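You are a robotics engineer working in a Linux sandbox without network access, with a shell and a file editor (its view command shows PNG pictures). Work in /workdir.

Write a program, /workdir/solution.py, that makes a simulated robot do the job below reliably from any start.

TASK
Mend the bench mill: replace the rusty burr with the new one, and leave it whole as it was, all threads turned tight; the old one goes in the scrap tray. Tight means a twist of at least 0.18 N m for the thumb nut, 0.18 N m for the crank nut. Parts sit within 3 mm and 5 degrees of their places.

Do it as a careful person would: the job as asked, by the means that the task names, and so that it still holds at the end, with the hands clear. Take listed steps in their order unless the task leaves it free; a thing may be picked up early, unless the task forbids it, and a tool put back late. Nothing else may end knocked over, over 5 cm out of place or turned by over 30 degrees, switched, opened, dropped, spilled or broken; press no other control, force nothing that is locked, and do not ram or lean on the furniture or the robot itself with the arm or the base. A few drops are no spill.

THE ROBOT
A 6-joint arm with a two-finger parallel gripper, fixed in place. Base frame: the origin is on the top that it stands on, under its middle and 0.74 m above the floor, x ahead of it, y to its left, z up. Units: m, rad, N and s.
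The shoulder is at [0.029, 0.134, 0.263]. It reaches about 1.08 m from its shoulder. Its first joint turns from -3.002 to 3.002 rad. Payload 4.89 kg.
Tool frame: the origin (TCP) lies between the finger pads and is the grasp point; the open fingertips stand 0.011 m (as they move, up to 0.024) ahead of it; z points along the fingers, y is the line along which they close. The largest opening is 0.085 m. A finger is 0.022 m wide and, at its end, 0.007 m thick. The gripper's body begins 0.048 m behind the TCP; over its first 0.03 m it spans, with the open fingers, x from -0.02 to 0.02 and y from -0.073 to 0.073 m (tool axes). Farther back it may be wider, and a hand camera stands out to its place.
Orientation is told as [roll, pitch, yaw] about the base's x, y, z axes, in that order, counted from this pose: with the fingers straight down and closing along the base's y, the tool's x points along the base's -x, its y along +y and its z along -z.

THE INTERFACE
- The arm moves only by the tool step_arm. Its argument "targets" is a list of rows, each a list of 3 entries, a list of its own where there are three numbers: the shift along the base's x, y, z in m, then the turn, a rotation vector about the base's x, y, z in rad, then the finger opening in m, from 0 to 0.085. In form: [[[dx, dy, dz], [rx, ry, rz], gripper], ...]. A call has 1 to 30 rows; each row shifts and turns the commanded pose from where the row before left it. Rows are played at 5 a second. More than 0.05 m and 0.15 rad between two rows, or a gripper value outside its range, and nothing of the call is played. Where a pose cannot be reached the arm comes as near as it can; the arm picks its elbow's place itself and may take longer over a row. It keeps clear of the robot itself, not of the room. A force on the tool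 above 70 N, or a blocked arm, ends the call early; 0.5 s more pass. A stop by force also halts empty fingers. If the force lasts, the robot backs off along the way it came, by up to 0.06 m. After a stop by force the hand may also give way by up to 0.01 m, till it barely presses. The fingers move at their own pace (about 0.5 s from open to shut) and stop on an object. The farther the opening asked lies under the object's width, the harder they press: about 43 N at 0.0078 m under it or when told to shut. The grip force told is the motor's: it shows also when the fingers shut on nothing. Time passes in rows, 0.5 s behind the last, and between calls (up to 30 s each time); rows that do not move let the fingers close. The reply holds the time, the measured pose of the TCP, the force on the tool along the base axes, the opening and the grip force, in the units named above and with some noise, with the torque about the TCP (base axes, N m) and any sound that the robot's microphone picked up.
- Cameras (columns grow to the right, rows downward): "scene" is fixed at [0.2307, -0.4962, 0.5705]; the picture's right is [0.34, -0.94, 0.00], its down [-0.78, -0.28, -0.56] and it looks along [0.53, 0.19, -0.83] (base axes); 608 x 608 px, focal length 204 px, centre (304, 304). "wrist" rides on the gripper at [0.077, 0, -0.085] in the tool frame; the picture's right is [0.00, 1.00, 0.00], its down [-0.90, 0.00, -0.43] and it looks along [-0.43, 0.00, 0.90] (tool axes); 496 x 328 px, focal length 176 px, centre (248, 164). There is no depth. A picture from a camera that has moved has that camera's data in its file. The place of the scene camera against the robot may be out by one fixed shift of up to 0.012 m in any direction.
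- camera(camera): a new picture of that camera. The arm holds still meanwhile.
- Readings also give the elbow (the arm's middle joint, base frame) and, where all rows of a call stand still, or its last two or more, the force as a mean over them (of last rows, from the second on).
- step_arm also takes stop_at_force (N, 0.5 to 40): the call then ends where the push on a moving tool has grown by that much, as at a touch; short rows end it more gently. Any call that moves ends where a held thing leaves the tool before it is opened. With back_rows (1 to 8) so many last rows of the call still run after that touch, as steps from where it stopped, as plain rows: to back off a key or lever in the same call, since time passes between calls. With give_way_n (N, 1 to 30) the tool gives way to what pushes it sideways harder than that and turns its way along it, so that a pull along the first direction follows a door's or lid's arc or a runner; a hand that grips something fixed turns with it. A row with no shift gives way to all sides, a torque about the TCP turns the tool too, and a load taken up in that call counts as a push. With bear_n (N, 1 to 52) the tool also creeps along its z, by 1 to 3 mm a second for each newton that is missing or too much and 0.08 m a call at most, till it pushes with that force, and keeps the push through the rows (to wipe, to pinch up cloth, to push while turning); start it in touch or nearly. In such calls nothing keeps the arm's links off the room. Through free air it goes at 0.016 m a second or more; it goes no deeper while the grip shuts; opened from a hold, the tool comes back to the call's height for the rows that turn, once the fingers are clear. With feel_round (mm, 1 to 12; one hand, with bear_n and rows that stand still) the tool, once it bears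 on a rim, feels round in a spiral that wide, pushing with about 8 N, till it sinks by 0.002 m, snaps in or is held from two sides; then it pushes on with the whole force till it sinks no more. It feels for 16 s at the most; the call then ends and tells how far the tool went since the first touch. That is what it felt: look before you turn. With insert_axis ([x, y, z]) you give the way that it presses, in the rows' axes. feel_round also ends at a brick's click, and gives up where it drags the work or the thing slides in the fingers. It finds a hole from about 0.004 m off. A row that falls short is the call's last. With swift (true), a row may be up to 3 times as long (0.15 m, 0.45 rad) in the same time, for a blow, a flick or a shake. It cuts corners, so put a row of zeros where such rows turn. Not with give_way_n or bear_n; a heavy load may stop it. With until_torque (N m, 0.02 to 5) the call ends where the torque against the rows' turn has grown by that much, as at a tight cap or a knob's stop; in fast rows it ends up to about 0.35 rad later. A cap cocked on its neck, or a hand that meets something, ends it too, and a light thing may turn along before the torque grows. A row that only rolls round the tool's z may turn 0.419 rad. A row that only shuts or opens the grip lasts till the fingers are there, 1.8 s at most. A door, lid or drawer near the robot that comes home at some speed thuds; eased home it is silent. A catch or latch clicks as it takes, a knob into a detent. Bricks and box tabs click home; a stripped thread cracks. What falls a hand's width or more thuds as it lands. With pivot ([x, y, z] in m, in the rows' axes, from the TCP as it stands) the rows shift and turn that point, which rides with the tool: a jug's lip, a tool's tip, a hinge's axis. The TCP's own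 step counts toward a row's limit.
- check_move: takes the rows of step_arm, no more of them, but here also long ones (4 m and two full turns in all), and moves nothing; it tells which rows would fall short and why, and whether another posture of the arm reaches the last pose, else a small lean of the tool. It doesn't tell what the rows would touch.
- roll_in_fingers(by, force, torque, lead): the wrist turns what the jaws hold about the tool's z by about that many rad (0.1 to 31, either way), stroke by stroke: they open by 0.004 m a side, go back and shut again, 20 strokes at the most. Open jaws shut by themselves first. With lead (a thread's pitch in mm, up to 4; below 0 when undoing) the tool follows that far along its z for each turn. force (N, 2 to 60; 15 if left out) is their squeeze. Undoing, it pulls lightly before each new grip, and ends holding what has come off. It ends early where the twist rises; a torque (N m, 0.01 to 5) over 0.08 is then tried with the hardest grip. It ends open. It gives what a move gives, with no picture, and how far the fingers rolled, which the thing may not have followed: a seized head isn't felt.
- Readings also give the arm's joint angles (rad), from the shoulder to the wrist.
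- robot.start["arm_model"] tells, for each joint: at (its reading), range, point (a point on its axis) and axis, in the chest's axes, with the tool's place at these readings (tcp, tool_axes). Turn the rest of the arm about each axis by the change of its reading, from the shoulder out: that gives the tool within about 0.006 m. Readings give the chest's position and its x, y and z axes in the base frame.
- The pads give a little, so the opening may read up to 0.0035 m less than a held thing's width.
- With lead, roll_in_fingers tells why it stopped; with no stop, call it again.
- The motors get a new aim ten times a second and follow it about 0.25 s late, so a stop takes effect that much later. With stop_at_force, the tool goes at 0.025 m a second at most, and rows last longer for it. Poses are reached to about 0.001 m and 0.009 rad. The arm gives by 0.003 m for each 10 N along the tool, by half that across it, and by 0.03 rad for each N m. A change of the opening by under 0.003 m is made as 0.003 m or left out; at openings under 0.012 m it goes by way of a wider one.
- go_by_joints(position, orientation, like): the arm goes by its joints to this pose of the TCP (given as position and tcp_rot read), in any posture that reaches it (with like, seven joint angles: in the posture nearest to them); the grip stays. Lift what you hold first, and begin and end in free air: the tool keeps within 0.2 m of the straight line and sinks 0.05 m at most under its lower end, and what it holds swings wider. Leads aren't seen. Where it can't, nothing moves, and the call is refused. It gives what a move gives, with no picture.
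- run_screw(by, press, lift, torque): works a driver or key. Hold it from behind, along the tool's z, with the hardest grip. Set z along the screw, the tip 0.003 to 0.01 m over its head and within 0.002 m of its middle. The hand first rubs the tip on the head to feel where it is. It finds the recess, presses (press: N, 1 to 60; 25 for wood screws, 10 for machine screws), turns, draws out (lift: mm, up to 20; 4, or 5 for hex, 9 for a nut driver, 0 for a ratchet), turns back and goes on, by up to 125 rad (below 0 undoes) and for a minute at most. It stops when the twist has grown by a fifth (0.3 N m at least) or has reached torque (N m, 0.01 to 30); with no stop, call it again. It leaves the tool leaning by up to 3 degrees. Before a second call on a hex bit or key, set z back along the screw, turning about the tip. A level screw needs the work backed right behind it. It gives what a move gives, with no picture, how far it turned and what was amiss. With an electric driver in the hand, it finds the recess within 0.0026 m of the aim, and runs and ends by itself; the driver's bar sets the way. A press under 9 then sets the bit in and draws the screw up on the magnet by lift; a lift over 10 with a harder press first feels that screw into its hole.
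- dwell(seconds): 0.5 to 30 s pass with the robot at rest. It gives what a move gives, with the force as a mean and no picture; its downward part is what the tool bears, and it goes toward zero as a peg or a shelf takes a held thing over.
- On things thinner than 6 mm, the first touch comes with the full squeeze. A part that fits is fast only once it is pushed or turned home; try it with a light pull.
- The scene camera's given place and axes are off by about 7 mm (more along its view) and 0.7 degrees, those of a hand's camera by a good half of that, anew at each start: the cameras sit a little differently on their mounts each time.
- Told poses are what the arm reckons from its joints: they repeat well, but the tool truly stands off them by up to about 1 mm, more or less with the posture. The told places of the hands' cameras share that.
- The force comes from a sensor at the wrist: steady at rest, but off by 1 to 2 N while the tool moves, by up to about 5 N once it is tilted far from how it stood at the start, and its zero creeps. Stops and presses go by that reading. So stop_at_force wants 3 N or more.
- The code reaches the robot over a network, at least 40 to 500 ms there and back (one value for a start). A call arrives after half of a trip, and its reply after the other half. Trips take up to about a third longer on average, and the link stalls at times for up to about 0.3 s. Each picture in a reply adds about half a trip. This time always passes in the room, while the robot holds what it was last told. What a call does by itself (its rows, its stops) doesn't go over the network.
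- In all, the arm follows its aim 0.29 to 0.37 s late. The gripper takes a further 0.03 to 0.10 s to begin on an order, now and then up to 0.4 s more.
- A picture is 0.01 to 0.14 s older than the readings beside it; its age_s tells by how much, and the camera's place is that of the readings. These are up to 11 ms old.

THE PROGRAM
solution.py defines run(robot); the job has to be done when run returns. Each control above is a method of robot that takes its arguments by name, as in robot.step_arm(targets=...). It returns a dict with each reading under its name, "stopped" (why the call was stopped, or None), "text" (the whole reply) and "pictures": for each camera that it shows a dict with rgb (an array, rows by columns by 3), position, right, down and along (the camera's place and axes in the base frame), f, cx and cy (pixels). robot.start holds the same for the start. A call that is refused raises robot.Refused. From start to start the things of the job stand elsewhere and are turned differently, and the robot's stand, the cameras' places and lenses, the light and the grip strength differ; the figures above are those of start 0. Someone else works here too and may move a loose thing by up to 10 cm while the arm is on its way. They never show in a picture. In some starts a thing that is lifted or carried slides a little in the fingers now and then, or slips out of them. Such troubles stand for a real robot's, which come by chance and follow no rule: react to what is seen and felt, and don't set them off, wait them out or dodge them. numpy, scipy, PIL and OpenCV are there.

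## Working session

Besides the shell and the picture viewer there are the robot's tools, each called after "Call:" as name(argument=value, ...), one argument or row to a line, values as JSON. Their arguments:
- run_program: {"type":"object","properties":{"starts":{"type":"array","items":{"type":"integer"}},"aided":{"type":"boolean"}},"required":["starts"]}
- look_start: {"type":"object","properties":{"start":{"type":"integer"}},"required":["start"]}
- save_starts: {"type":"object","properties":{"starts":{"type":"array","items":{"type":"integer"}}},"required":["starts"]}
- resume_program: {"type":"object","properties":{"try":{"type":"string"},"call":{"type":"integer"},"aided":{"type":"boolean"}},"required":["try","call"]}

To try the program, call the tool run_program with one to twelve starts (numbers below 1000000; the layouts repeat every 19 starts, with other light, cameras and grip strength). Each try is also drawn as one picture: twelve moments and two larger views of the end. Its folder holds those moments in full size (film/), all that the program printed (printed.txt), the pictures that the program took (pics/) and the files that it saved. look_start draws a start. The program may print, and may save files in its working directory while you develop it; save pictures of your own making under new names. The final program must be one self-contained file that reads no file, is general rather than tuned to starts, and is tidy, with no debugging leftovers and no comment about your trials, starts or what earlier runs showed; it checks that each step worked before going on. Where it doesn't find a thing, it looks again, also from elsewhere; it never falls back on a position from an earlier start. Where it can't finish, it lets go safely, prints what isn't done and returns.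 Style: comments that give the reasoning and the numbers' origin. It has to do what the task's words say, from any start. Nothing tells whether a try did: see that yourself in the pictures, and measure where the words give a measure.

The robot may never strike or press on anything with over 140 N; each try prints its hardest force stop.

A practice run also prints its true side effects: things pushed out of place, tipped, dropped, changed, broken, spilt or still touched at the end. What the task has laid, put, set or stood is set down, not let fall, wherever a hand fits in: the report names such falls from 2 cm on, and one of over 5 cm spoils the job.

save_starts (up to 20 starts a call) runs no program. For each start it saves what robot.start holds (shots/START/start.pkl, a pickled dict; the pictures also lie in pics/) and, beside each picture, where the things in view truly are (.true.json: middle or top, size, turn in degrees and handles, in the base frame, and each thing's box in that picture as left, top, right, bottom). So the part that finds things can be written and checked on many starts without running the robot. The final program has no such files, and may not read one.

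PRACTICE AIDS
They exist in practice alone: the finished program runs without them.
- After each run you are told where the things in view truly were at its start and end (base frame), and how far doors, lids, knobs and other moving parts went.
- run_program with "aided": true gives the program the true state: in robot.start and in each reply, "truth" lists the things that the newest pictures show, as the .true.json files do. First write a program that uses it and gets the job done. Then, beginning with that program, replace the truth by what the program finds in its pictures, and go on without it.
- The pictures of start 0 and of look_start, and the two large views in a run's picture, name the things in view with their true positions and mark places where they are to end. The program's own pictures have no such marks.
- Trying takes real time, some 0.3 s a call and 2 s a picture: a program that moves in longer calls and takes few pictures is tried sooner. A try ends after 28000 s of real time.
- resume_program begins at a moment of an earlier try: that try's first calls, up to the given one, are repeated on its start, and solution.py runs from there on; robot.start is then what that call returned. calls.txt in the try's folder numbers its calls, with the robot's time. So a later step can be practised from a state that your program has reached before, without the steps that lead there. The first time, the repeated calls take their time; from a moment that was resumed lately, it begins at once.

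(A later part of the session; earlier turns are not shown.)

```bash
cd /workdir; cat sol/40_job.py | head -700
```

```text
# ---------------------------------------------------------------- the job

SURVEY = 0.45           # from this height a picture takes in a whole table
HOVER = 0.25            # the fingertips clear the crank's knob (0.191) by 35 mm
REACH = 0.78            # so far out from its first joint the arm still gets up to SURVEY
NEAR = 0.28             # nearer in than this, the hand meets the arm's own shoulder
LEAN = 0.63             # the spindle stands 80 mm over the burr, so only a leaning palm gets past it
BANK = 1.1              # a capsized hopper balances on its rim at 0.9; from 1.15 on the open fingers meet the table
PITCH = 0.00125         # of all three threads
PADS = 15000            # N/m: how far the pads and the wrist give beyond what the TCP's reading shows
TIGHT = 0.3             # N m: 0.18 is asked; the rest covers the wrist sensor's error and the pads' creep


def relative(pose, frame):
    """A pose as seen from another."""
    return np.append(placed(pose[:2] - frame[:2], (0, 0, -frame[2])), wrap(pose[2] - frame[2]))


def gap(a, b):
    """How far a point 70 mm out on a thing moves between two poses, at the most."""
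    return np.linalg.norm(a[:2] - b[:2]) + 0.07 * abs(wrap(a[2] - b[2]))


class Job:
    def __init__(self, robot):
        self.arm = Arm(robot)
        # The fingertips reach 24 mm past the TCP; `above` keeps them 2 to 3 mm over a part's foot.
        # A nut can rest on its head's and neck's edges, on its head's side, or upside down.
        nut = dict(width=0.025, above=0.0265, tilts=(50, 90, 180), handle=(0, 0, 0.011))
        self.crank_nut = Part("crank nut", CRANK_NUT, nut_marks("dark"), (0, 0, 0.166), stroke=1.5 * np.pi,
                              start=0.1733, **nut)
        self.crank = Part("crank", CRANK, CRANK_MARKS, (0, 0, 0.154), 0.023, 0.0265, (0, KNOB, 0.023),
                          facing=-np.pi / 2, tilts=(86, -86))
        # Beside the hopper's bowl the fingers have room for a quarter turn.
        self.thumb_nuts = [Part("thumb nut", THUMB_NUT, nut_marks("brass"), (u, 0, 0.104), stroke=np.pi / 2,
                                start=0.1103, **nut) for u in (STUD, -STUD)]
        # On its side the hopper rests on its rim and its plate's long edge; capsized, on its collar.
        self.hopper = Part("hopper", HOPPER, HOPPER_MARKS, (0, 0, 0.098), 0.076, 0.049, (0, 0, 0.036),
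                           facing=0.0, tilts=(74, -74, 180), hinge=np.pi / 2)
        burr = dict(seat=(0, 0, 0.076), width=0.05, above=0.032, handle=(0, 0, 0.011), lean=LEAN, tilts=(90, 180))
        self.old_burr = Part("rusty burr", BURR, RUST_MARKS, **burr)
        self.new_burr = Part("new burr", BURR, BURR_MARKS, **burr)
        self.new_burr.where = "lost"
        self.stack = [self.crank_nut, self.crank, *self.thumb_nuts, self.hopper]
        self.parts = self.stack + [self.old_burr, self.new_burr]
        self.mill = self.bench = self.tray = self.burr_yaw = None
        self.crowded = False    # whether something tall stands within the shoulder's sweep
        self.attempt = 0        # how often the present step has failed
        self.blocked = []       # places and tool yaws at which the hand met something on its way down
        self.swept = self.arm.swing(self.arm.position)      # the farthest that the first joint has turned right

    # ------------------------------------------------------------ what stands where

    def held(self):
        return next((part for part in self.parts if part.where == "hand"), None)

    def mill_solids(self, measured=()):
        """The mill as it stands now. Its body's edges are measured, and those of the parts named."""
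        solids = POSTS + BODY
        for part in self.parts:
            if part.where == "mill":
                solids = [solid.moved(part.seat, measured=part in measured) for solid in part.solids] + solids
        return sorted(solids, key=lambda solid: -solid.top)

    def mill_marks(self):
        marks = list(DECK_MARKS)
        for part in (self.hopper, self.crank):
            if part.where == "mill":
                marks += [(colour, points + part.seat) for colour, points in part.marks]
        return marks if len(marks) > 1 else marks + BARE_MARKS

    def heights(self, margin, mill=True, but=None):
        things = [(part.solids, part.pose) for part in self.parts if part.where == "table" and part is not but]
        return self.bench.heights(things + [(self.mill_solids(), self.mill)] * mill, margin)

    def floor_at(self, place):
        """The height of what a thing at this place would lie on; the mill's narrow foot does not count."""
        tops = [solid.top for solid in self.mill_solids() if solid is not BODY[1] and solid.covers(relative(place, self.mill))]
        return max(tops, default=TRAY.top * TRAY.covers(relative(place, self.tray)))

    def hemmed_in(self, place):
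        """Whether the robot itself, or something high within the hand's half-width, stands by a place."""
        return np.linalg.norm(place[:2] - self.arm.pivot) < NEAR or self.heights(0.075)[self.bench.cells(place)] > 0.05

    def headroom(self, heights, opening, position, *angles):
        """How far the hand could sink from this pose before it meets something."""
        points = from_tool(np.vstack(hand_shape(opening)), position, attitude(*angles))
        return np.min(points[:, 2] - heights[self.bench.cells(points)])

    def overswing(self, place, yaw=0.0, lean=0.0):
        """How much farther the first joint turns for this pose than the thumb nuts need anyway.

        The shoulder sticks out to the arm's left and sweeps the table behind it as the arm turns right.
        Reaching out past the mill tips the upper arm forward, which counts like 1 rad of turn for each m.
        """
        arm = self.arm
        needed = min(arm.swing(placed(nut.seat, self.mill)) for nut in self.thumb_nuts)
        beyond = np.linalg.norm(place[..., :2] - arm.pivot, axis=-1) - np.linalg.norm(self.mill[:2] - arm.pivot)
        return self.crowded * np.maximum(needed - arm.swing(place, yaw, lean) + np.maximum(beyond, 0), 0)

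    # ------------------------------------------------------------ getting about

    def lose(self, part, how):
        part.slipped = part.where == "hand"
        part.where, part.pose = "lost", np.append(self.arm.position[:2], self.arm.yaw - part.turn)
        part.stand()
        raise Trouble(f"the {part.name} {how}")

    def balk(self, why):
        self.blocked.append((self.arm.aim[:2], self.arm.yaw))
        raise Trouble(why)

    def check_hold(self):
        part = self.held()
        if part and self.arm.width < part.least - 0.001:
            self.lose(part, "slipped out of the fingers")

    def go(self, *stations):
        # Where the shoulder sweeps new ground it goes slowly, so that a brush does not become a knock.
        swing = self.arm.swing(*stations[-1][:3])
        stopped = self.arm.move(*stations, pace=0.012 if swing < self.swept - 0.01 else 0.045)
        self.swept = min(self.swept, swing)
        self.check_hold()
        if stopped or np.linalg.norm(self.arm.position - stations[-1][0]) > 0.005:
            self.arm.resync()
            raise Trouble("the arm did not get to where it was sent")

    def go_height(self, z):
        self.go((np.append(self.arm.aim[:2], z), self.arm.yaw, self.arm.lean, self.arm.bank))

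    def feel_to(self, z, force=4, pace=0.003, over=None):
        """Go up or down until something pushes back. True if it did."""
        arm = self.arm
        end = np.append((arm.aim if over is None else over)[:2], z)
        touched = arm.move((end, arm.yaw, arm.lean, arm.bank), pace=pace, stop_at_force=force)
        self.check_hold()
        return touched

    def clear_level(self, start, end):
        """The TCP's height that passes 15 mm over everything between two (x, y, yaw, lean)."""
        if not self.bench:
            return 0.0
        heights, part, level = self.heights(0.02), self.held(), 0.0
        for x, y, yaw, lean in np.linspace(start, end, 30):
            level = max(level, -self.headroom(heights, WIDE, np.array([x, y, 0]), yaw, lean))
            for solid in part.solids if part else ():
                under = heights[self.bench.cells(placed(solid.corners, (x, y, yaw - part.turn)))]
                level = max(level, under.max() + part.above)
        return level + 0.015

    def travel(self, place, z, yaw, lean=0.0):
        """Up, across and down."""
        arm = self.arm
        level = max(self.clear_level((*arm.aim[:2], arm.yaw, arm.lean), (*place[:2], yaw, lean)),
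                    min(max(z, arm.aim[2]), CRUISE))
        stations = [arm.drawn_in(np.append(arm.aim[:2], max(arm.aim[2], level)), arm.yaw, arm.lean),
                    arm.drawn_in(np.append(place[:2], max(z, level)), yaw, lean), (np.append(place[:2], z), yaw, lean)]
        wary = z < level - 0.005 and self.bench and self.bench.overhung(place)
        # The arm lags its aim, so a station is repeated to keep it from cutting that corner.
        self.go(*[station for station in stations[:2 if wary else 3] for _ in range(2)])
        if wary and self.feel_to(z, 5, over=place):
            self.balk("the hand met something on its way down")

    def look_at(self, place, z, side=0.0):
        """A picture of a place, taken from its left as the arm sees it, or from so much farther round."""
        bearing = np.arctan2(*(place[:2] - self.arm.pivot)[::-1]) + np.pi / 2 + side
        out = place[:2] + 0.3 * z * heading(bearing) - self.arm.pivot
        stand = self.arm.pivot + out * min(1, REACH / np.linalg.norm(out))
        if not self.held():
            self.arm.grip = WIDE
        self.travel(stand, z, self.arm.wound(bearing + np.pi, stand))
        return self.arm.look()

    def lookouts(self, place):
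        """Pictures of a place from ever more sides, each with how far round it to search."""
        for z, side, reach in ((0.3, 0, 0.16), (0.3, -1.3, 0.16), (SURVEY, 0, 0.5), (SURVEY, -1.3, 0.5), (SURVEY, 1.3, 0.5)):
            try:
                yield self.look_at(place, z, side), reach
            except Trouble:
                self.check_hold()

    # ------------------------------------------------------------ looking

    def spot_mill(self, view, near, reach):
        for score, pose in search(view, self.mill_marks(), near, reach, np.radians(np.arange(0, 360, 5)), 0.004):
            if self.mill is not None and self.crank.where != "mill":        # then both ends look alike
                pose[2] = self.mill[2] + wrap(pose[2] - self.mill[2], np.pi)
            pose, agreement = fit([view], self.mill_solids([self.hopper]), pose)
            if score > 0.55 and agreement > 0.5:
                return pose
        return None

    def survey(self):
        """Find the mill, calibrate the hand camera on it, and map the table round it."""
        arm, views = self.arm, []
        arm.grip = WIDE
        for bearing in (0.0, -0.7, 0.7, -1.4, 1.4):
            stand = arm.pivot + 0.52 * heading(bearing)
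            self.travel(stand, SURVEY, bearing)
            views.append(arm.look())
            self.mill = self.spot_mill(views[-1], stand, 0.55)
            if self.mill is not None:
                break
        else:
            raise Trouble("the mill is nowhere to be seen")
        # A look back from 45 degrees farther round shows what slopes away behind tall things.
        stand = placed(self.mill[:2] - arm.pivot, (*arm.pivot, np.pi / 4))
        self.travel(stand, SURVEY, arm.wound(np.arctan2(*(self.mill[:2] - stand)[::-1]), stand))
        views.append(arm.look())
        first = arm.wound(self.mill[2], self.mill, np.pi / 2) - 0.75 * np.pi
        self.travel(self.mill, SURVEY, first)
        close = [arm.look()]
        pose = self.spot_mill(close[0], self.mill, 0.15)
        if pose is None:
            raise Trouble("the mill is not where it seemed to be")
        self.travel(pose, HOVER, first)
        for quarter in range(4):
            if quarter:
                arm.play(arm.roll(np.pi / 2, WIDE) + [(STILL, STILL, WIDE)])
            close.append(arm.look())
        self.travel(pose, SURVEY, arm.yaw)      # this shows what the fingers hid in the first high view
        close.append(arm.look())
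        arm.mount[:] = 0
        # An error of the camera's seat can put two opposite views 20 px apart.
        self.mill, agreement = fit(close, self.mill_solids([self.hopper]), pose, np.geomspace(20, 1.2, 13), True)
        if agreement < 0.7:
            raise Trouble("the pictures of the mill do not agree")
        bench = Bench(views, close, self.mill[:2])
        views += close
        bench.forget(BODY[1], self.mill)
        bench.bare &= ~bench.footprint(disc(NEAR, 0.0, 0.0), (*arm.pivot, 0.0))
        self.tray = search_all(views, TRAY_MARKS, self.mill, TRAY_YAWS)[1]
        # The white cup's wall mirrors the green top; only its mouth stands out.
        score, pose = search_all(views, CUP_MARKS, self.mill, [0])
        if score > 0.85:
            bench.fixed = bench.heights([([CUP], pose)], 0.0)
        self.bench = bench
        self.crowded = bench.fixed[bench.cells(lattice([0.24, 0.29], span(-0.2, 0.1), [0])[:, :2] + arm.pivot)].max() > 0.1
        # A true burr is a ring in the same place from every side.
        self.new_burr.pose = self.mill.copy()
        rings = [found for view in views for found in search(view, BURR_MARKS, self.mill, 0.6, [0], 0.002, 1)]
        rings = [(score, pose) for score, pose in rings if score > 0.75]
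        if rings:
            self.new_burr.pose = max(rings, key=lambda ring: sum(s for s, p in rings if gap(p, ring[1]) < 0.015))[1]
            self.new_burr.where = "table"
            bench.forget(BURR[1], self.new_burr.pose)

    def sightings(self, part, view, near, reach, level):
        """Scores and poses where a picture has the colours of a part at that level, and nothing else is known to be."""
        half = 90 if part is self.hopper else 180       # its ends look alike, so it keeps the nearer yaw
        yaws = part.pose[2] + np.radians(np.arange(-half, half, 5)) if part.long else [0]
        others = [other for other in self.parts if other.where == "table" and other is not part]
        marks = [(colour, points + level * UP) for colour, points in part.marks]
        # The mill's shaded sides look like the dark nut, but its foot is too narrow a ledge for small parts.
        return [(score, pose) for score, pose in search(view, marks, near, reach, yaws, 0.002, 10)
                if score > 0.65 and self.bench.is_open(pose) and self.floor_at(pose) < level + 0.005
                and (part.long or level > 0.05 or not BODY[1].covers(relative(pose, self.mill)))
                and all(np.linalg.norm(pose[:2] - other.pose[:2]) > 0.015 for other in others)]

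    def spot(self, part, view):
        """The pose of a part that stands upright on the table near where it was last seen, or None."""
        for pose in [part.pose] + [pose for _, pose in self.sightings(part, view, part.pose, 0.15, 0.0)[:3]]:
< truncated lines 264-434 >
...     if overlap < 0.04:
                        options.append((cost + 50 * overlap + 0.5 * tight - 5 * margin, yaw, lean, aside))
        for yaw, lean, aside in dict.fromkeys(option[1:] for option in sorted(options)):
            part.lean, part.aside = lean, aside
            if arm.reaches(self.grip_point(part, pose, yaw, foot), yaw, lean):
                return yaw
        raise Trouble(f"the hand has no room at the {part.name}")

    def arm_clear(self, heights, position, yaw, lean, bank=0.0):
        if bank:        # the links stand as they would for a lean to that side
            yaw, lean = yaw - np.pi / 2, bank
        points = self.arm.underside(position, yaw, lean)
        return np.all(points[:, 2] > heights[self.bench.cells(points)])

    def leaning_poses(self, part, pose):
        """Ways to turn a tipped part by up to a quarter turn about the line along which the jaws close.

        The hand leans by 50 degrees to one side and 40 to the other, where its camera comes near the table.
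        """
        height, turn = part.handle_height, min(abs(part.tilt), np.pi / 2)
        leans = 0.55 * turn, -0.45 * turn
        # The fingertips end just past the handle, shifted so that their lower corner clears the table.
        past = height / 4
        corner = height - past * np.cos(leans[0]) - 0.011 * np.sin(leans[0])
        offset = [min(corner - 0.0015, 0) / np.sin(leans[0]), 0, finger_tip(part.width) - past]
        yaws = [pose[2] + part.hinge + np.pi * (part.tilt < 0)] if part.on_side else np.radians(np.arange(0, 360, 15))
        yaws = [self.arm.wound(yaw, pose) for yaw in yaws]
        for yaw in sorted(yaws, key=lambda yaw: max(self.overswing(pose, yaw, lean) for lean in leans)):
            first, last = [(np.append(pose[:2], z) + attitude(yaw, lean).apply(offset), yaw, lean)
                           for z, lean in zip((height, max(height, 0.013)), leans)]
            yield first, last, (last[0] + 0.04 * UP, *last[1:])

    def banking_poses(self, hopper, pose):
        """Ways to bank a capsized hopper past its balance by its plate's long edges; it rolls the rest of the way.

        It rolls toward the hand, which therefore draws back along the fingers.
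        """
        point = np.append(pose[:2], hopper.above)
        options = [(self.arm.wound(pose[2] + half, pose), bank) for half in (0, np.pi) for bank in (BANK, -BANK)]
        for yaw, bank in sorted(options, key=lambda option: self.overswing(pose, option[0] - np.pi / 2, option[1])):
            yield (point, yaw, 0.0), (point, yaw, 0.0, bank), (point + attitude(yaw, 0.0, bank).apply(0.09 * UP), yaw, 0.0, bank)

    def tipping_poses(self, part, pose, heights):
        """Three tool poses, to grip a tipped part, to set it down nearer upright and to draw away, or None."""
        for poses in (self.banking_poses if part.capsized else self.leaning_poses)(part, pose):
            if (all(self.arm_clear(heights, *end) and self.headroom(heights, part.open, *end) > -0.004 for end in poses)
                    and all(self.arm.reaches(*end) for end in poses)):
                return poses
        return None

    def bare_places(self, part, room):
        """The places within reach that have room round them, the best first."""
        arm, bench = self.arm, self.bench
        places = bench.places[room[bench.cells(bench.places)] > 0]
        places = places[np.linalg.norm(places - arm.pivot, axis=1) < REACH + 0.09]       # lower down it reaches farther
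        # Near the table's edge, a part that slips would be lost.
        cost = (np.linalg.norm(places - arm.aim[:2], axis=1) + 3 * self.overswing(places) + 1.5 * bench.overhung(places)
                + 2 * np.maximum(0.14 - bench.to_edge[bench.cells(places)], 0))
        for other in self.parts:        # a leaning hand needs room at the new burr, and may need it at a lost part
            if other is not part and (other.where == "lost" or other is self.new_burr and other.where == "table"):
                cost += 5 * (np.linalg.norm(places - other.pose[:2], axis=1) < 0.14)
        return places[np.argsort(cost)]

    def free_spot(self, part):
        """A bare place nearby for the held part, with room to take it up again, and the tool's yaw there.

        Where room is short the margins shrink, and in the end any place will do where the hand can let go.
        """
        arm, bench = self.arm, self.bench
        corners = np.vstack([solid.corners for solid in part.solids])
        ample = 0.04 if part.stray and part is self.crank else 0.015        # its next grip is at its other end
        for margin, spare in ((0.02, ample), (0.01, 0.01), (0.005, 0.0)):
            heights = self.heights(margin)
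            room = bench.depth(bench.bare & (heights == 0))
            for place in self.bare_places(part, room - 1.5 * margin):
                yaws = arm.swing(place) + np.radians(np.arange(-120, 61 if part.stroke and not part.tilt else 121, 30))
                for yaw in sorted(yaws, key=lambda yaw: abs(yaw - arm.yaw) + 9 * self.overswing(place, yaw, part.lean)):
                    pose, point = np.append(place, yaw - part.turn), self.grip_point(part, place, yaw)
                    if (room[bench.cells(placed(corners, pose))].min() > spare
                            and self.clearance(part, heights, place, yaw) > -0.008
                            and self.arm_clear(heights, point, yaw, part.lean)
                            and not (spare and self.cramped(part, heights, place, yaw))
                            and not (spare and part.tilt and not self.tipping_poses(part, pose, heights))
                            and arm.reaches(point, yaw, part.lean)):
                        return place, yaw
        raise Trouble(f"there is no room to put the {part.name} down")

    # ------------------------------------------------------------ picking up and setting down

    def grasp(self, part):
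        self.arm.jaws(part.shut)
        if not part.least <= self.arm.width <= part.most:
            self.lose(part, "is not where the fingers shut")

    def lower_fingers(self, part, foot):
        """Down round a part by feel, in case it has been moved since it was seen."""
        slack = 0.012 if part.stray else 0.003      # resting on the mill's foot, 10 mm up, they still get a grip
        if self.feel_to(foot + part.above) and self.arm.position[2] > foot + part.above + slack:
            self.balk(f"the fingers met something on the way down to the {part.name}")

    def take(self, part, yaw, floor=0.0):
        """Grip a part that lies at its known pose."""
        self.arm.grip = part.open
        point = self.grip_point(part, part.pose, yaw, floor)
        self.travel(point, point[2] + 0.05, yaw, part.lean)
        part.where = "lost"     # unless the grip succeeds
        self.lower_fingers(part, floor)
        self.grasp(part)
        part.where, part.turn = "hand", self.arm.yaw - part.pose[2]

    def pick(self, part):
        """Take up a part from the table, after a close look at where it is now."""
        arm = self.arm
        for _ in range(4):
            self.retrieve(part)
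            yaw = self.choose_grip(part, part.pose)
            arm.grip = WIDE if part.lean else min(part.open + 0.01, WIDE)
            self.travel(self.grip_point(part, part.pose, yaw), part.above + 0.06, yaw, part.lean)
            expected, pose = part.pose, self.spot(part, arm.look())
            part.pose = expected if pose is None else pose
            turned = wrap(part.pose[2] + part.facing - yaw, np.pi) if part.long else 0.0
            if pose is None or np.linalg.norm(pose[:2] - expected[:2]) > 0.008:
                part.where = "lost"
            if part.where == "lost" or abs(turned) > 0.15:
                continue
            self.take(part, yaw + turned)
            if not self.cramped(part, self.heights(0.0), pose, yaw):
                break
            self.park(part)
        else:
            raise Trouble(f"the {part.name} does not stay in its place")
        if part.stroke:     # flat pads centre a thing one way only, so a nut is gripped crosswise too
            arm.play([(STILL, STILL, part.open)] + arm.roll(np.pi / 2, part.open))
            self.grasp(part)

    def set_down(self, part, place, yaw, floor=0.0):
        """Lower the held part until it rests, and only then let go."""
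        arm = self.arm
        point = self.grip_point(part, place, yaw, floor)
        self.travel(point, point[2] + 0.045, yaw, part.lean)
        # A part that was taken up aslant is pressed level. Any may have slid by up to the pads' overlap with it.
        # The fingertips may land first, which makes a hard touch, so the pace is half the usual.
        if not self.feel_to(floor, 12 if part.prop else 3, 0.0015) or arm.position[2] > point[2] + 0.018:
            self.bench.places = self.bench.places[np.linalg.norm(self.bench.places - place[:2], axis=1) > 0.06]
            self.balk(f"the place for the {part.name} is not clear")
        arm.jaws(part.open)
        part.pose = np.append(place[:2], arm.yaw - part.turn)
        part.rest()
        self.go_height(point[2] + 0.05)

    def park(self, part):
        self.set_down(part, *self.free_spot(part))

    def tip_over(self, part, first, last, away):
        """Grip a tipped part with the hand slanting one way, and set it down slanting the other."""
        arm, lift = self.arm, 0.04 * UP
        arm.grip = part.open
        self.travel(first[0], first[0][2] + lift[2], *first[1:])
        self.feel_to(first[0][2])
        self.grasp(part)
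        self.go((first[0] + lift, *first[1:]), (last[0] + lift, *last[1:]))
        self.feel_to(0.01, 3)
        arm.jaws(part.open)
        self.go((arm.aim + away[0] - last[0], *away[1:]))

    def retrieve(self, part):
        """Get a lost part to stand upright on the table, with room for its usual grip."""
        for _ in range(8):
            if part.where != "lost":
                return
            sure, floor = self.find(part), self.floor_at(part.pose)
            poses = (sure or part.capsized) and part.tilt and not floor and self.tipping_poses(part, part.pose, self.heights(0.01))
            if poses:
                self.tip_over(part, *poses)
            elif not sure or part.tilt or floor or self.hemmed_in(part.axis_pose()):
                self.take(part, self.choose_grip(part, part.pose, floor), floor)
                if self.feel_to(self.arm.aim[2] + 0.02, 14):
                    part.where = "lost"
                    self.balk("what the fingers hold does not come up")
                self.park(part)
            else:
                part.rest()
        raise Trouble(f"the {part.name} does not stay upright")

    # ------------------------------------------------------------ work at the mill

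    def seat_yaw(self, part):
        """The tool's yaw at a part's seat; for a nut, the middle of its strokes."""
        if part.lean:
            if self.burr_yaw is None:
                self.burr_yaw = self.choose_grip(part, self.mill, part.seat[2], mill=False) - self.mill[2]
            return self.arm.wound(self.mill[2] + self.burr_yaw, self.mill)
        period = np.pi / 4 if part is self.crank_nut else np.pi     # the nuts have eight flats
        return self.arm.wound(self.mill[2] + (part.facing or 0.0), placed(part.seat, self.mill), period)

    def hover(self, part):
        """Measure the mill from over a part's seat, with an empty hand.

        The same view serves when the part comes off and goes on, so its errors cancel.
        """
        arm = self.arm
        for _ in range(4):
            yaw = self.seat_yaw(part)
            arm.grip = WIDE
            self.travel(placed(part.seat, self.mill), HOVER, yaw, part.lean)
            pose, agreement = fit([arm.look()], self.mill_solids(), self.mill, (4, 3, 2, 1.5))
            if agreement < 0.6:
                self.find_mill()
                continue
            moved, self.mill = gap(pose, self.mill), pose
            if moved < 0.006:
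                if part.mill is None or gap(pose, part.mill) > 0.0008:      # less than that is noise
                    part.mill = pose
                return yaw
        raise Trouble("the mill does not stay in its place")

    def reach_in(self, part, yaw):
        """Put the open fingers round a part that sits on the mill."""
        self.arm.grip = part.open
        point = self.grip_point(part, placed(part.seat, part.mill), yaw)
        self.go((np.append(point[:2], HOVER), yaw, part.lean))
        self.lower_fingers(part, part.seat[2])

    def lift_off(self, part):
        """Draw a part straight up off its post, stopping if it catches."""
        clear = (0.118 if part in self.thumb_nuts else 0.18) + part.above
        if self.feel_to(min(clear, self.arm.aim[2] + 0.03), 14):
            part.where = "mill"
            raise Trouble(f"the {part.name} does not come off")
        self.go_height(clear + 0.01)

    def feel_axis(self, nut, low):
        """Centre the hand on a nut: jaws that shut off-centre are pushed sideways."""
        arm = self.arm
        for _ in range(3):
            worst = 0.0
            for yaw in (low + np.pi / 2, low):
                arm.play([(STILL, STILL, nut.open)] + arm.roll(yaw - arm.yaw + 1e-6, nut.open))
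                free = arm.force
                self.grasp(nut)
                closing = np.append(heading(yaw + np.pi / 2), 0)
                push = (arm.force - free) @ closing
                axis = arm.position + closing * push / PADS
                worst = max(worst, abs(push))
                arm.play([(STILL, STILL, nut.open), (closing * ((axis - arm.aim) @ closing), STILL, nut.open)])
            if worst < 4:
                break
        nut.seat[:2] = relative(arm.aim, nut.mill)[:2]

    def regrip(self, nut, yaw, z):
        """Rows that open, turn back to a yaw at a height, and shut again."""
        arm, loose = self.arm, nut.width + 0.008
        return ([(STILL, STILL, loose), ((z - arm.aim[2]) * UP, STILL, loose)] + arm.roll(yaw - arm.yaw + 1e-6, loose)
                + [(STILL, STILL, loose), (STILL, STILL, nut.shut)])

    def on_thread(self, nut, zero):
        """Whether a gripped nut holds against a 3 mm lift, which then takes 5 to 8 N."""
        self.arm.play([(0.003 * UP, STILL, nut.shut)])
        return self.arm.force[2] - zero < -3

    def unscrew(self, nut, low):
        arm = self.arm
        zero, lead, foot = arm.force[2], PITCH * nut.stroke / (2 * np.pi), nut.seat[2]
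        for _ in range(int(12 * 2 * np.pi / nut.stroke)):      # twelve turns would clear any stud
            stopped = arm.play(self.regrip(nut, low, foot + nut.above) + [(lead / 2 * UP, STILL, nut.shut)]
                               + arm.roll(nut.stroke, nut.shut) + [(lead / 2 * UP, STILL, nut.shut)])
            if stopped or abs(arm.width - nut.width) > 0.004:
```

```bash
cd /workdir; sed -n 255,440p sol/40_job.py
```

```text
        # The mill's shaded sides look like the dark nut, but its foot is too narrow a ledge for small parts.
        return [(score, pose) for score, pose in search(view, marks, near, reach, yaws, 0.002, 10)
                if score > 0.65 and self.bench.is_open(pose) and self.floor_at(pose) < level + 0.005
                and (part.long or level > 0.05 or not BODY[1].covers(relative(pose, self.mill)))
                and all(np.linalg.norm(pose[:2] - other.pose[:2]) > 0.015 for other in others)]

    def spot(self, part, view):
        """The pose of a part that stands upright on the table near where it was last seen, or None."""
        for pose in [part.pose] + [pose for _, pose in self.sightings(part, view, part.pose, 0.15, 0.0)[:3]]:
            pose, agreement = best_fit([view], part.solids, around(pose, 0.003), (4, 3, 2, 1.5))
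            if agreement > 0.72:
                return pose
        return None

    def circle_over(self, place, z):
        """Pictures of a place from three sides; none if the hand cannot get there."""
        arm, views = self.arm, []
        yaws = arm.swing(place) + np.radians([-120, 0, 120])
        z = max(z, self.clear_level((*place[:2], yaws[0], 0), (*place[:2], yaws[-1], 0)))
        try:
            for yaw in yaws if arm.reaches(np.append(place[:2], z), yaws[1], 0.0) else ():
                self.travel(place, z, yaw)
                views.append(arm.look())
        except Trouble:     # other places are still worth a look
            return []
        return views

    def examine(self, part, place):
        """An (agreement, tilt, prop, pose) for each way that a stray may lie at a place."""
        floor, readings = self.floor_at(place), []
        views = self.circle_over(place, floor + part.length + 0.055)       # the fingers clear it even on its end

        def colours(tilt, level, reach=0.04, count=1):
            part.lie(tilt)
            return [pose for view in views for _, pose in self.sightings(part, view, place, reach, level)[:count]]

        for tilt in part.tilts:
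            # The mill's brown drawer can pass for the crank's knob, so the crank's other end is tried too.
            found = colours(tilt, floor, 0.04 + KNOB, 2) if part is self.crank else colours(tilt, floor)
            if found and not part.long:
                # A blob's errors cancel over the three sides, but it does not tell which way a nut points.
                found = [np.mean(found, 0) + turn * UP for turn in np.radians(np.arange(0, 360 if part.on_side else 1, 30))]
            if found:
                guesses = np.vstack([around(pose, 0.002) for pose in found])
                pose, agreement = best_fit(views, raised(part.solids, floor), guesses, (5, 3, 2, 1.5))
                if abs(self.floor_at(pose) - floor) < 0.005:
                    readings.append((agreement, tilt, 0.0, pose))
        # Leaning on something, it fits no model; but at its true height its colours lie in one place from all sides.
        # A long part may lie across the mill; a nut's colours could be taken for the mill's own.
        leaning = [(0.0, level) for level in np.arange(floor, 0.15 if part.long else 0.04, 0.008)]
        for tilt, level in leaning + [(np.pi, floor)] * (part is self.hopper):      # it may lean while capsized, too
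            found = colours(tilt, level)
            spread = np.ptp(found, axis=0)[:2].max() if len(found) == 3 else np.inf
            if spread < 0.025:      # this ranks as a poor fit; of like heights, the lower gives the safer grip
                pose = np.append(np.mean(found, 0)[:2], np.median(found, 0)[2])
                readings.append((0.6 - spread - 0.1 * (level - floor), tilt, max(level - self.floor_at(pose), 0), pose))
        part.stand()
        return readings

    def candidates(self, part):
        """Places where a stray may lie, each once: on the table, aslant, or on the deck, hopper plate or bowl."""
        tried = []
        for view, reach in self.lookouts(part.pose.copy()):
            found = []
            for tilt in part.tilts:
                part.lie(tilt)
                # A small blob with bare table all round is the likeliest to be a part.
                ring = circle(part.length / 2 + 0.02, 0.0)
                seen = [(score + 0.2 * (not part.long) * view.share(view.maps["table"], placed(ring, pose)), pose)
                        for score, pose in self.sightings(part, view, part.pose, reach, 0.0)]
                for level in (0.04, 0.076, 0.104, 0.14):
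                    # One picture does not tell the height; of like sightings the lower is the likelier.
                    seen += [(score - 0.2 * level, pose) for score, pose in self.sightings(part, view, self.mill, 0.2, level)
                             if part.long or self.floor_at(pose) > level - 0.005]
                # A mere blob says less than a shape, and a dark shape less than a coloured one.
                doubt = 0.3 * (part.on_side and not part.long) + 0.15 * part.capsized
                found += [(score - doubt, pose) for score, pose in seen]
            part.stand()
            count = len(tried)
            for _, place in sorted(found, key=lambda sighting: -sighting[0]):
                if len(tried) < count + 3 and all(np.linalg.norm(place[:2] - old[:2]) > 0.02 for old in tried):
                    tried.append(place)
                    yield place

    def find(self, part):
        """Set a stray part's pose and tilt. False if no way of lying fits well, as when it leans on something."""
        readings, sure = [], []
        part.stand()
        for count, place in enumerate(self.candidates(part), 1):
            readings += self.examine(part, place)
            # Upright is the one reading that lets the job go on, so it needs the most proof.
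            sure = [reading for reading in readings if reading[0] > (0.62 if reading[1] else 0.75)]
            if sure and count >= self.attempt:      # the more tries have failed, the more places are compared
                break
        agreement, tilt, prop, pose = max(sure or readings, key=lambda reading: reading[0], default=(0, 0, 0, None))
        # By the time that a slip stops the hand, it has gone on by up to 60 mm.
        over_post = part.mill is not None and np.linalg.norm(part.pose[:2] - placed(part.seat, self.mill)[:2]) < 0.06
        if sure or agreement > 0.55 and not (over_post and part.slipped):
            part.pose = pose
            part.lie(tilt, prop)
            return bool(sure)
        if over_post:
            part.where = "mill"
            raise Trouble(f"the {part.name} lies nowhere loose, so it has dropped onto its post")
        raise Trouble(f"the {part.name} is nowhere to be seen")

    def find_mill(self):
        for view, reach in self.lookouts(self.mill.copy()):
            pose = self.spot_mill(view, self.mill, reach)
            if pose is not None:
                self.mill = pose
                return
        raise Trouble("the mill is nowhere to be seen")

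    def find_tray(self):
        for view, reach in self.lookouts(self.tray.copy()):
            score, pose = search(view, TRAY_MARKS, self.tray, reach, TRAY_YAWS, 0.004, 1)[0]
            if score > 0.75:
                self.tray = pose
                return view
        raise Trouble("the scrap tray is nowhere to be seen")

    def scrap_in_tray(self):
        """The rusty ring covers an eighth of the tray's floor or more, however it lies."""
        view = self.find_tray()
        rust = view.maps["copper"] * (1 - view.maps["red"])
        return view.share(rust, placed(TRAY_FLOOR, self.tray)) > 0.05

    def see_between_fingers(self, part, guess, foot):
        """A part's pose as the gripping hand sees it."""
        pose, agreement = best_fit([self.arm.look()], raised(part.solids, foot), around(guess, 0.003), (7, 5, 3, 2, 1.5))
        if agreement < 0.45 or np.linalg.norm(pose[:2] - guess[:2]) > 0.007:
            raise Trouble(f"the {part.name} is not between the fingers as it should be")
        if not part.long:
            pose[2] = guess[2]
        return pose

    # ------------------------------------------------------------ choosing grips and places

    def grip_point(self, part, place, yaw, foot=0.0):
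        return np.append(place[:2] + part.aside * np.sin(part.lean) * heading(yaw), foot + part.above)

    def clearance(self, part, heights, place, yaw, foot=0.0):
        """The open hand's headroom at a part there."""
        return self.headroom(heights, part.open, self.grip_point(part, place, yaw, foot), yaw, part.lean)

    def cramped(self, part, heights, place, yaw):
        """Whether this is a nut that leaves the fingers no room to turn and grip it crosswise."""
        turns = (np.pi / 4, np.pi / 2) if part.stroke and not (part.tilt or part.lean) else ()
        return any(self.clearance(part, heights, place, yaw + turn) < -0.008 for turn in turns)

    def choose_grip(self, part, pose, foot=0.0, mill=True):
        """The tool's yaw for a grip: clear of other things, and with the least swing of the shoulder.

        A stray may be taken from any side, by an upright or a leaning hand; the part keeps that lean.
        The map errs on the high side, so as a last resort the hand may go by feel into what it shows as filled.
        """
        arm, options = self.arm, []
        if part.capsized or part.long and not part.stray:
            yaws = [arm.wound(pose[2] + part.facing + half, pose) for half in (0, np.pi)]
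        else:       # the last joint turns 175 degrees each way, and a nut's crosswise grip takes 90 of them
            yaws = arm.swing(pose) + np.radians(np.arange(-160, 61 if part.stroke and not part.stray else 161, 10))
        across = pose[2] + part.hinge * part.on_side        # the firm grip on what lies on its side, and on the hopper
        maps = {margin: self.heights(margin, mill, but=part) for margin in (0.03, 0.02, 0.01, 0.005, 0.0)}
        blocked = np.array([yaw for place, yaw in self.blocked if np.linalg.norm(place - pose[:2]) < 0.03])
        # Close by a wall the hand may also stand farther off, and grip with the pads' corners.
        stances = [(lean, part.aside) for lean in (0.0, LEAN / 2, -LEAN / 2, LEAN)] + [(LEAN, part.aside + 0.008)]
        for lean, aside in stances if part.stray else [(part.lean, part.aside)]:
            part.lean, part.aside = lean, aside
            for yaw in yaws:
                point = self.grip_point(part, pose, yaw, foot)
                if lean and not self.arm_clear(maps[0.0], point, yaw, lean):
                    continue
                cost = (self.overswing(pose, yaw, lean) + 0.02 * abs(yaw - arm.yaw) + 0.2 * abs(lean) + 40 * aside
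                        + 0.5 * (part.on_side or part is self.hopper) * abs(np.sin(yaw - across))
                        + np.sum(np.cos(yaw - blocked) ** 2))
                for margin, heights in maps.items():
                    overlap = -min(self.clearance(part, heights, pose, yaw, foot) + 0.002, 0)
                    tight = not part.stray and self.cramped(part, heights, pose, yaw) or not self.arm_clear(heights, point, yaw, lean)
                    if overlap < 0.04:
                        options.append((cost + 50 * overlap + 0.5 * tight - 5 * margin, yaw, lean, aside))
        for yaw, lean, aside in dict.fromkeys(option[1:] for option in sorted(options)):
            part.lean, part.aside = lean, aside
            if arm.reaches(self.grip_point(part, pose, yaw, foot), yaw, lean):
                return yaw
        raise Trouble(f"the hand has no room at the {part.name}")
```

```bash
cd /workdir; sed -n 700,942p sol/40_job.py
```

```text
            if stopped or abs(arm.width - nut.width) > 0.004:
                raise Trouble(f"the fingers lost the {nut.name}")
            if self.on_thread(nut, zero):
                foot = min(foot + lead, nut.start + 0.002)
            elif foot < nut.start - 0.002:      # free so early, it sits higher than it was gripped
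                arm.play([(-0.003 * UP, STILL, nut.shut)])
                foot = nut.start
            elif not self.feel_to(arm.aim[2] + 0.006, 6):
                return
        raise Trouble(f"the {nut.name} does not come undone")

    def insert(self, part, point, yaw, foot):
        """Lower the held part at a point until its foot is at that height, feeling round if it catches."""
        arm, depth, slack = self.arm, foot + part.above, 0.002
        self.travel(point, arm.aim[2], yaw, part.lean)
        for offset in [np.zeros(2)] + [0.0012 * heading(yaw + turn) for turn in (0, np.pi, np.pi / 2, -np.pi / 2)]:
            if offset.any():
                self.go_height(arm.position[2] + 0.005)
                self.go((np.append(point[:2] + offset, arm.aim[2]), yaw, part.lean))
            if not self.feel_to(depth - 0.005) or arm.position[2] < depth - 0.004:
                break
            if arm.position[2] > depth + slack and not part.lean:
                arm.play([(STILL, STILL, part.shut)] * 3, bear_n=6, feel_round=3)
                self.check_hold()
            if abs(arm.position[2] - depth) <= slack:
                return
        raise Trouble(f"the {part.name} does not go home")

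    def screw_down(self, nut, high):
        """Run a nut down its thread until it resists, and tighten it."""
        arm = self.arm
        lead, foot, turns = PITCH * nut.stroke / (2 * np.pi), arm.aim[2] - nut.above, 0.0
        while turns < 10:
            engaged = nut.where == "mill"
            arm.play(self.regrip(nut, high, foot + nut.above)[:-1])
            zero_force, zero_twist = arm.force[2], arm.twist
            # Until the thread has taken, the nut is pressed down by 1 mm, about 3 N.
            stopped = arm.play([(STILL, STILL, nut.shut), (-(lead / 2 if engaged else 0.001) * UP, STILL, nut.shut)]
                               + arm.roll(-nut.stroke, nut.shut, 0.3), until_torque=0.1)
            if abs(arm.width - nut.width) > 0.004:
                self.check_hold()
                raise Trouble(f"the fingers lost the {nut.name}")
            turns += (high - arm.yaw) / (2 * np.pi)
            if stopped and self.tighten(nut, high, zero_twist):
                nut.where = "mill"
                if turns < 4:       # from the thread's start to the seat is over five turns
                    raise Trouble(f"the {nut.name} jams on its thread")
                return
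            if engaged:
                foot = max(foot - lead, nut.seat[2])
            elif self.on_thread(nut, zero_force):
                nut.where, turns = "mill", nut.stroke / (2 * np.pi)
            elif turns > 2.5:
                break
        raise Trouble(f"the {nut.name} does not run down its thread")

    def tighten(self, nut, high, zero):
        """Turn on in small steps; on its seat the twist grows by about 0.03 N m with each. True once tight."""
        arm = self.arm
        for _ in range(40):
            if arm.yaw < high - nut.stroke:
                arm.play(self.regrip(nut, high, nut.seat[2] + nut.above)[:-1])
                zero = arm.twist
                self.grasp(nut)
            arm.play([(STILL, -0.05 * UP, nut.shut)])
            if arm.twist - zero > TIGHT:
                arm.jaws(nut.shut)
                if arm.twist - zero > TIGHT - 0.04:     # a second reading rules out a chance peak
                    return True
        return False

    def release(self, part):
        self.arm.jaws(part.open)
        part.where = "mill"
        self.go_height(HOVER)

    # ------------------------------------------------------------ the steps

    def take_off(self, part):
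        """Get a part off the mill and onto the table; the rusty burr stays in the hand."""
        arm = self.arm
        if part.where == "mill":
            yaw = self.hover(part)
            if part.stroke:
                low = yaw - part.stroke / 2
                self.reach_in(part, low + np.pi / 2)
                self.feel_axis(part, low)
                self.unscrew(part, low)
            else:
                self.reach_in(part, yaw)
                if part.home is None and part is not self.crank:    # that sags once its nut is off
                    seat = np.append(placed(part.seat, part.mill)[:2], part.mill[2])
                    part.home = relative(self.see_between_fingers(part, seat, part.seat[2]), part.mill)
                self.grasp(part)
            part.where, part.turn = "hand", arm.yaw - part.mill[2]
            self.lift_off(part)
        if part.where == "hand" and part is not self.old_burr:
            self.park(part)
        self.retrieve(part)

    def scrap(self, burr):
        if self.scrap_in_tray() and burr.where in ("tray", "lost"):
            burr.where = "tray"
            return
        if burr.where == "tray":
            burr.where = "lost"
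        self.take_off(burr)
        if burr.where != "hand":
            self.pick(burr)
        self.set_down(burr, self.tray, self.choose_grip(burr, self.tray, 0.03), TRAY.top)
        burr.where = "tray"
        if not self.scrap_in_tray():
            raise Trouble("the rusty burr is not in the tray")

    def put_on(self, part):
        arm = self.arm
        self.take_off(part)     # a try that failed may have left it askew on the mill
        yaw = self.hover(part)
        self.pick(part)
        goal = np.append(placed(part.home[:2], part.mill), part.mill[2] + part.home[2])
        if part.long:
            yaw = arm.wound(goal[2] + part.turn, goal)
        self.travel(self.grip_point(part, goal, yaw), 0.195 + part.above, yaw, part.lean)
        seen = self.see_between_fingers(part, goal, arm.position[2] - part.above)
        point = arm.position[:2] + goal[:2] - seen[:2]
        yaw += wrap(arm.rotation.as_euler("xyz")[2] - arm.yaw) + wrap(goal[2] - seen[2])
        self.insert(part, point, yaw, part.seat[2])
        self.release(part)

    def screw_on(self, nut):
        arm = self.arm
        self.take_off(nut)      # after a failed try the thread is begun afresh
        high = self.hover(nut) + nut.stroke / 2
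        axis = placed(nut.seat, nut.mill)[:2]
        self.pick(nut)
        self.travel(axis, nut.start + nut.above + 0.022, high)
        seen = self.see_between_fingers(nut, np.append(axis, 0), arm.position[2] - nut.above)
        if np.linalg.norm(seen[:2] - arm.position[:2]) > 0.002:
            raise Trouble(f"the {nut.name} has slid off the hand's axis")
        self.insert(nut, axis, high, nut.start)
        if np.linalg.norm(arm.position[:2] - axis) > 0.0012:
            self.feel_axis(nut, high - np.pi / 2)
        self.screw_down(nut, high)
        self.release(nut)

    def crank_error(self):
        """How far the crank stands turned from where it was, seen along its arm."""
        self.hover(self.crank)
        guesses = self.crank.mill + np.radians([0, -5, 5, -10, 10])[:, None] * UP
        pose, _ = best_fit([self.arm.look()], raised(CRANK, self.crank.seat[2]), guesses, (4, 3, 2, 1.5))
        return wrap(pose[2] - self.crank.mill[2])

    def fit_crank(self):
        """Tightening drags the crank along, so it is set ahead by that much."""
        self.crank.home = np.append(self.crank_nut.seat[:2], np.radians(1.5))
        for attempt in range(5):
            if attempt:
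                self.persist(self.take_off, self.crank_nut)
            self.persist(self.put_on, self.crank)
            self.persist(self.screw_on, self.crank_nut)
            error = self.persist(self.crank_error)
            # 5 degrees are allowed. The picture may be off by one, and the mill may have crept by another.
            if abs(error) < np.radians(3 + attempt / 4):
                return
            self.crank.home[2] -= error / 3      # the drag varies from try to try
        raise Trouble("the crank does not stay in its old direction")

    def recover(self):
        """Get the hand up and empty, whatever state a step left it in."""
        arm, part = self.arm, self.held()
        if not part:
            arm.jaws(min(arm.width + 0.014, WIDE))
        if arm.aim[2] < HOVER - 0.005:
            self.feel_to(arm.aim[2] + 0.03, 15)
            self.go_height(max(arm.aim[2], HOVER))
        if part:
            self.park(part)

    def persist(self, step, *parts):
        """Try a step up to eight times. Each try starts from what is seen then."""
        for attempt in range(8):
            self.attempt = attempt
            try:
                if attempt:
                    self.recover()
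                return step(*parts)
            except (Trouble, self.arm.robot.Refused) as trouble:
                print(f"Trouble: {trouble}.")
        raise Trouble("eight tries at a step failed")

    def strip(self):
        """Take the stack off. A part that is lost may lie under the hopper, so the rest comes off first."""
        for part in self.stack:
            try:
                self.persist(self.take_off, part)
            except Trouble:
                if part.where != "lost":
                    raise
        for part in self.stack:
            self.persist(self.take_off, part)

    def rebuild(self):
        self.persist(self.scrap, self.old_burr)
        self.new_burr.mill, self.new_burr.home = self.old_burr.mill, self.old_burr.home
        self.persist(self.put_on, self.new_burr)
        self.persist(self.put_on, self.hopper)
        for nut in self.thumb_nuts[::-1]:
            self.persist(self.screw_on, nut)
        self.fit_crank()
        self.persist(self.scrap, self.old_burr)     # a last look that it is still there

    def mend(self):
        self.persist(self.survey)
        self.strip()
        try:
            self.rebuild()
        except Trouble:     # something may have fallen into the works
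            self.persist(self.recover)
            self.strip()
            self.rebuild()

    def withdraw(self):
        """Leave the hand empty and high up, with the shoulder swung back from the table."""
        if self.held():
            self.recover()
        self.travel(self.arm.pivot + [0.52, 0], SURVEY, 0.0)

    def undone(self):
        wanted = [(part, "tray" if part is self.old_burr else "mill") for part in self.parts]
        return ", ".join(f"{part.name}: {part.where}, not {place}" for part, place in wanted if part.where != place)


def run(robot):
    job = Job(robot)
    try:
        job.mend()
        print("The mill has its new burr and is whole again; the rusty burr is in the tray.")
    except Trouble as trouble:
        print(f"The job is not done: {trouble}. {job.undone()}")
    try:
        job.persist(job.withdraw)
    except Trouble:
        print("The hand could not be taken clear.")
```

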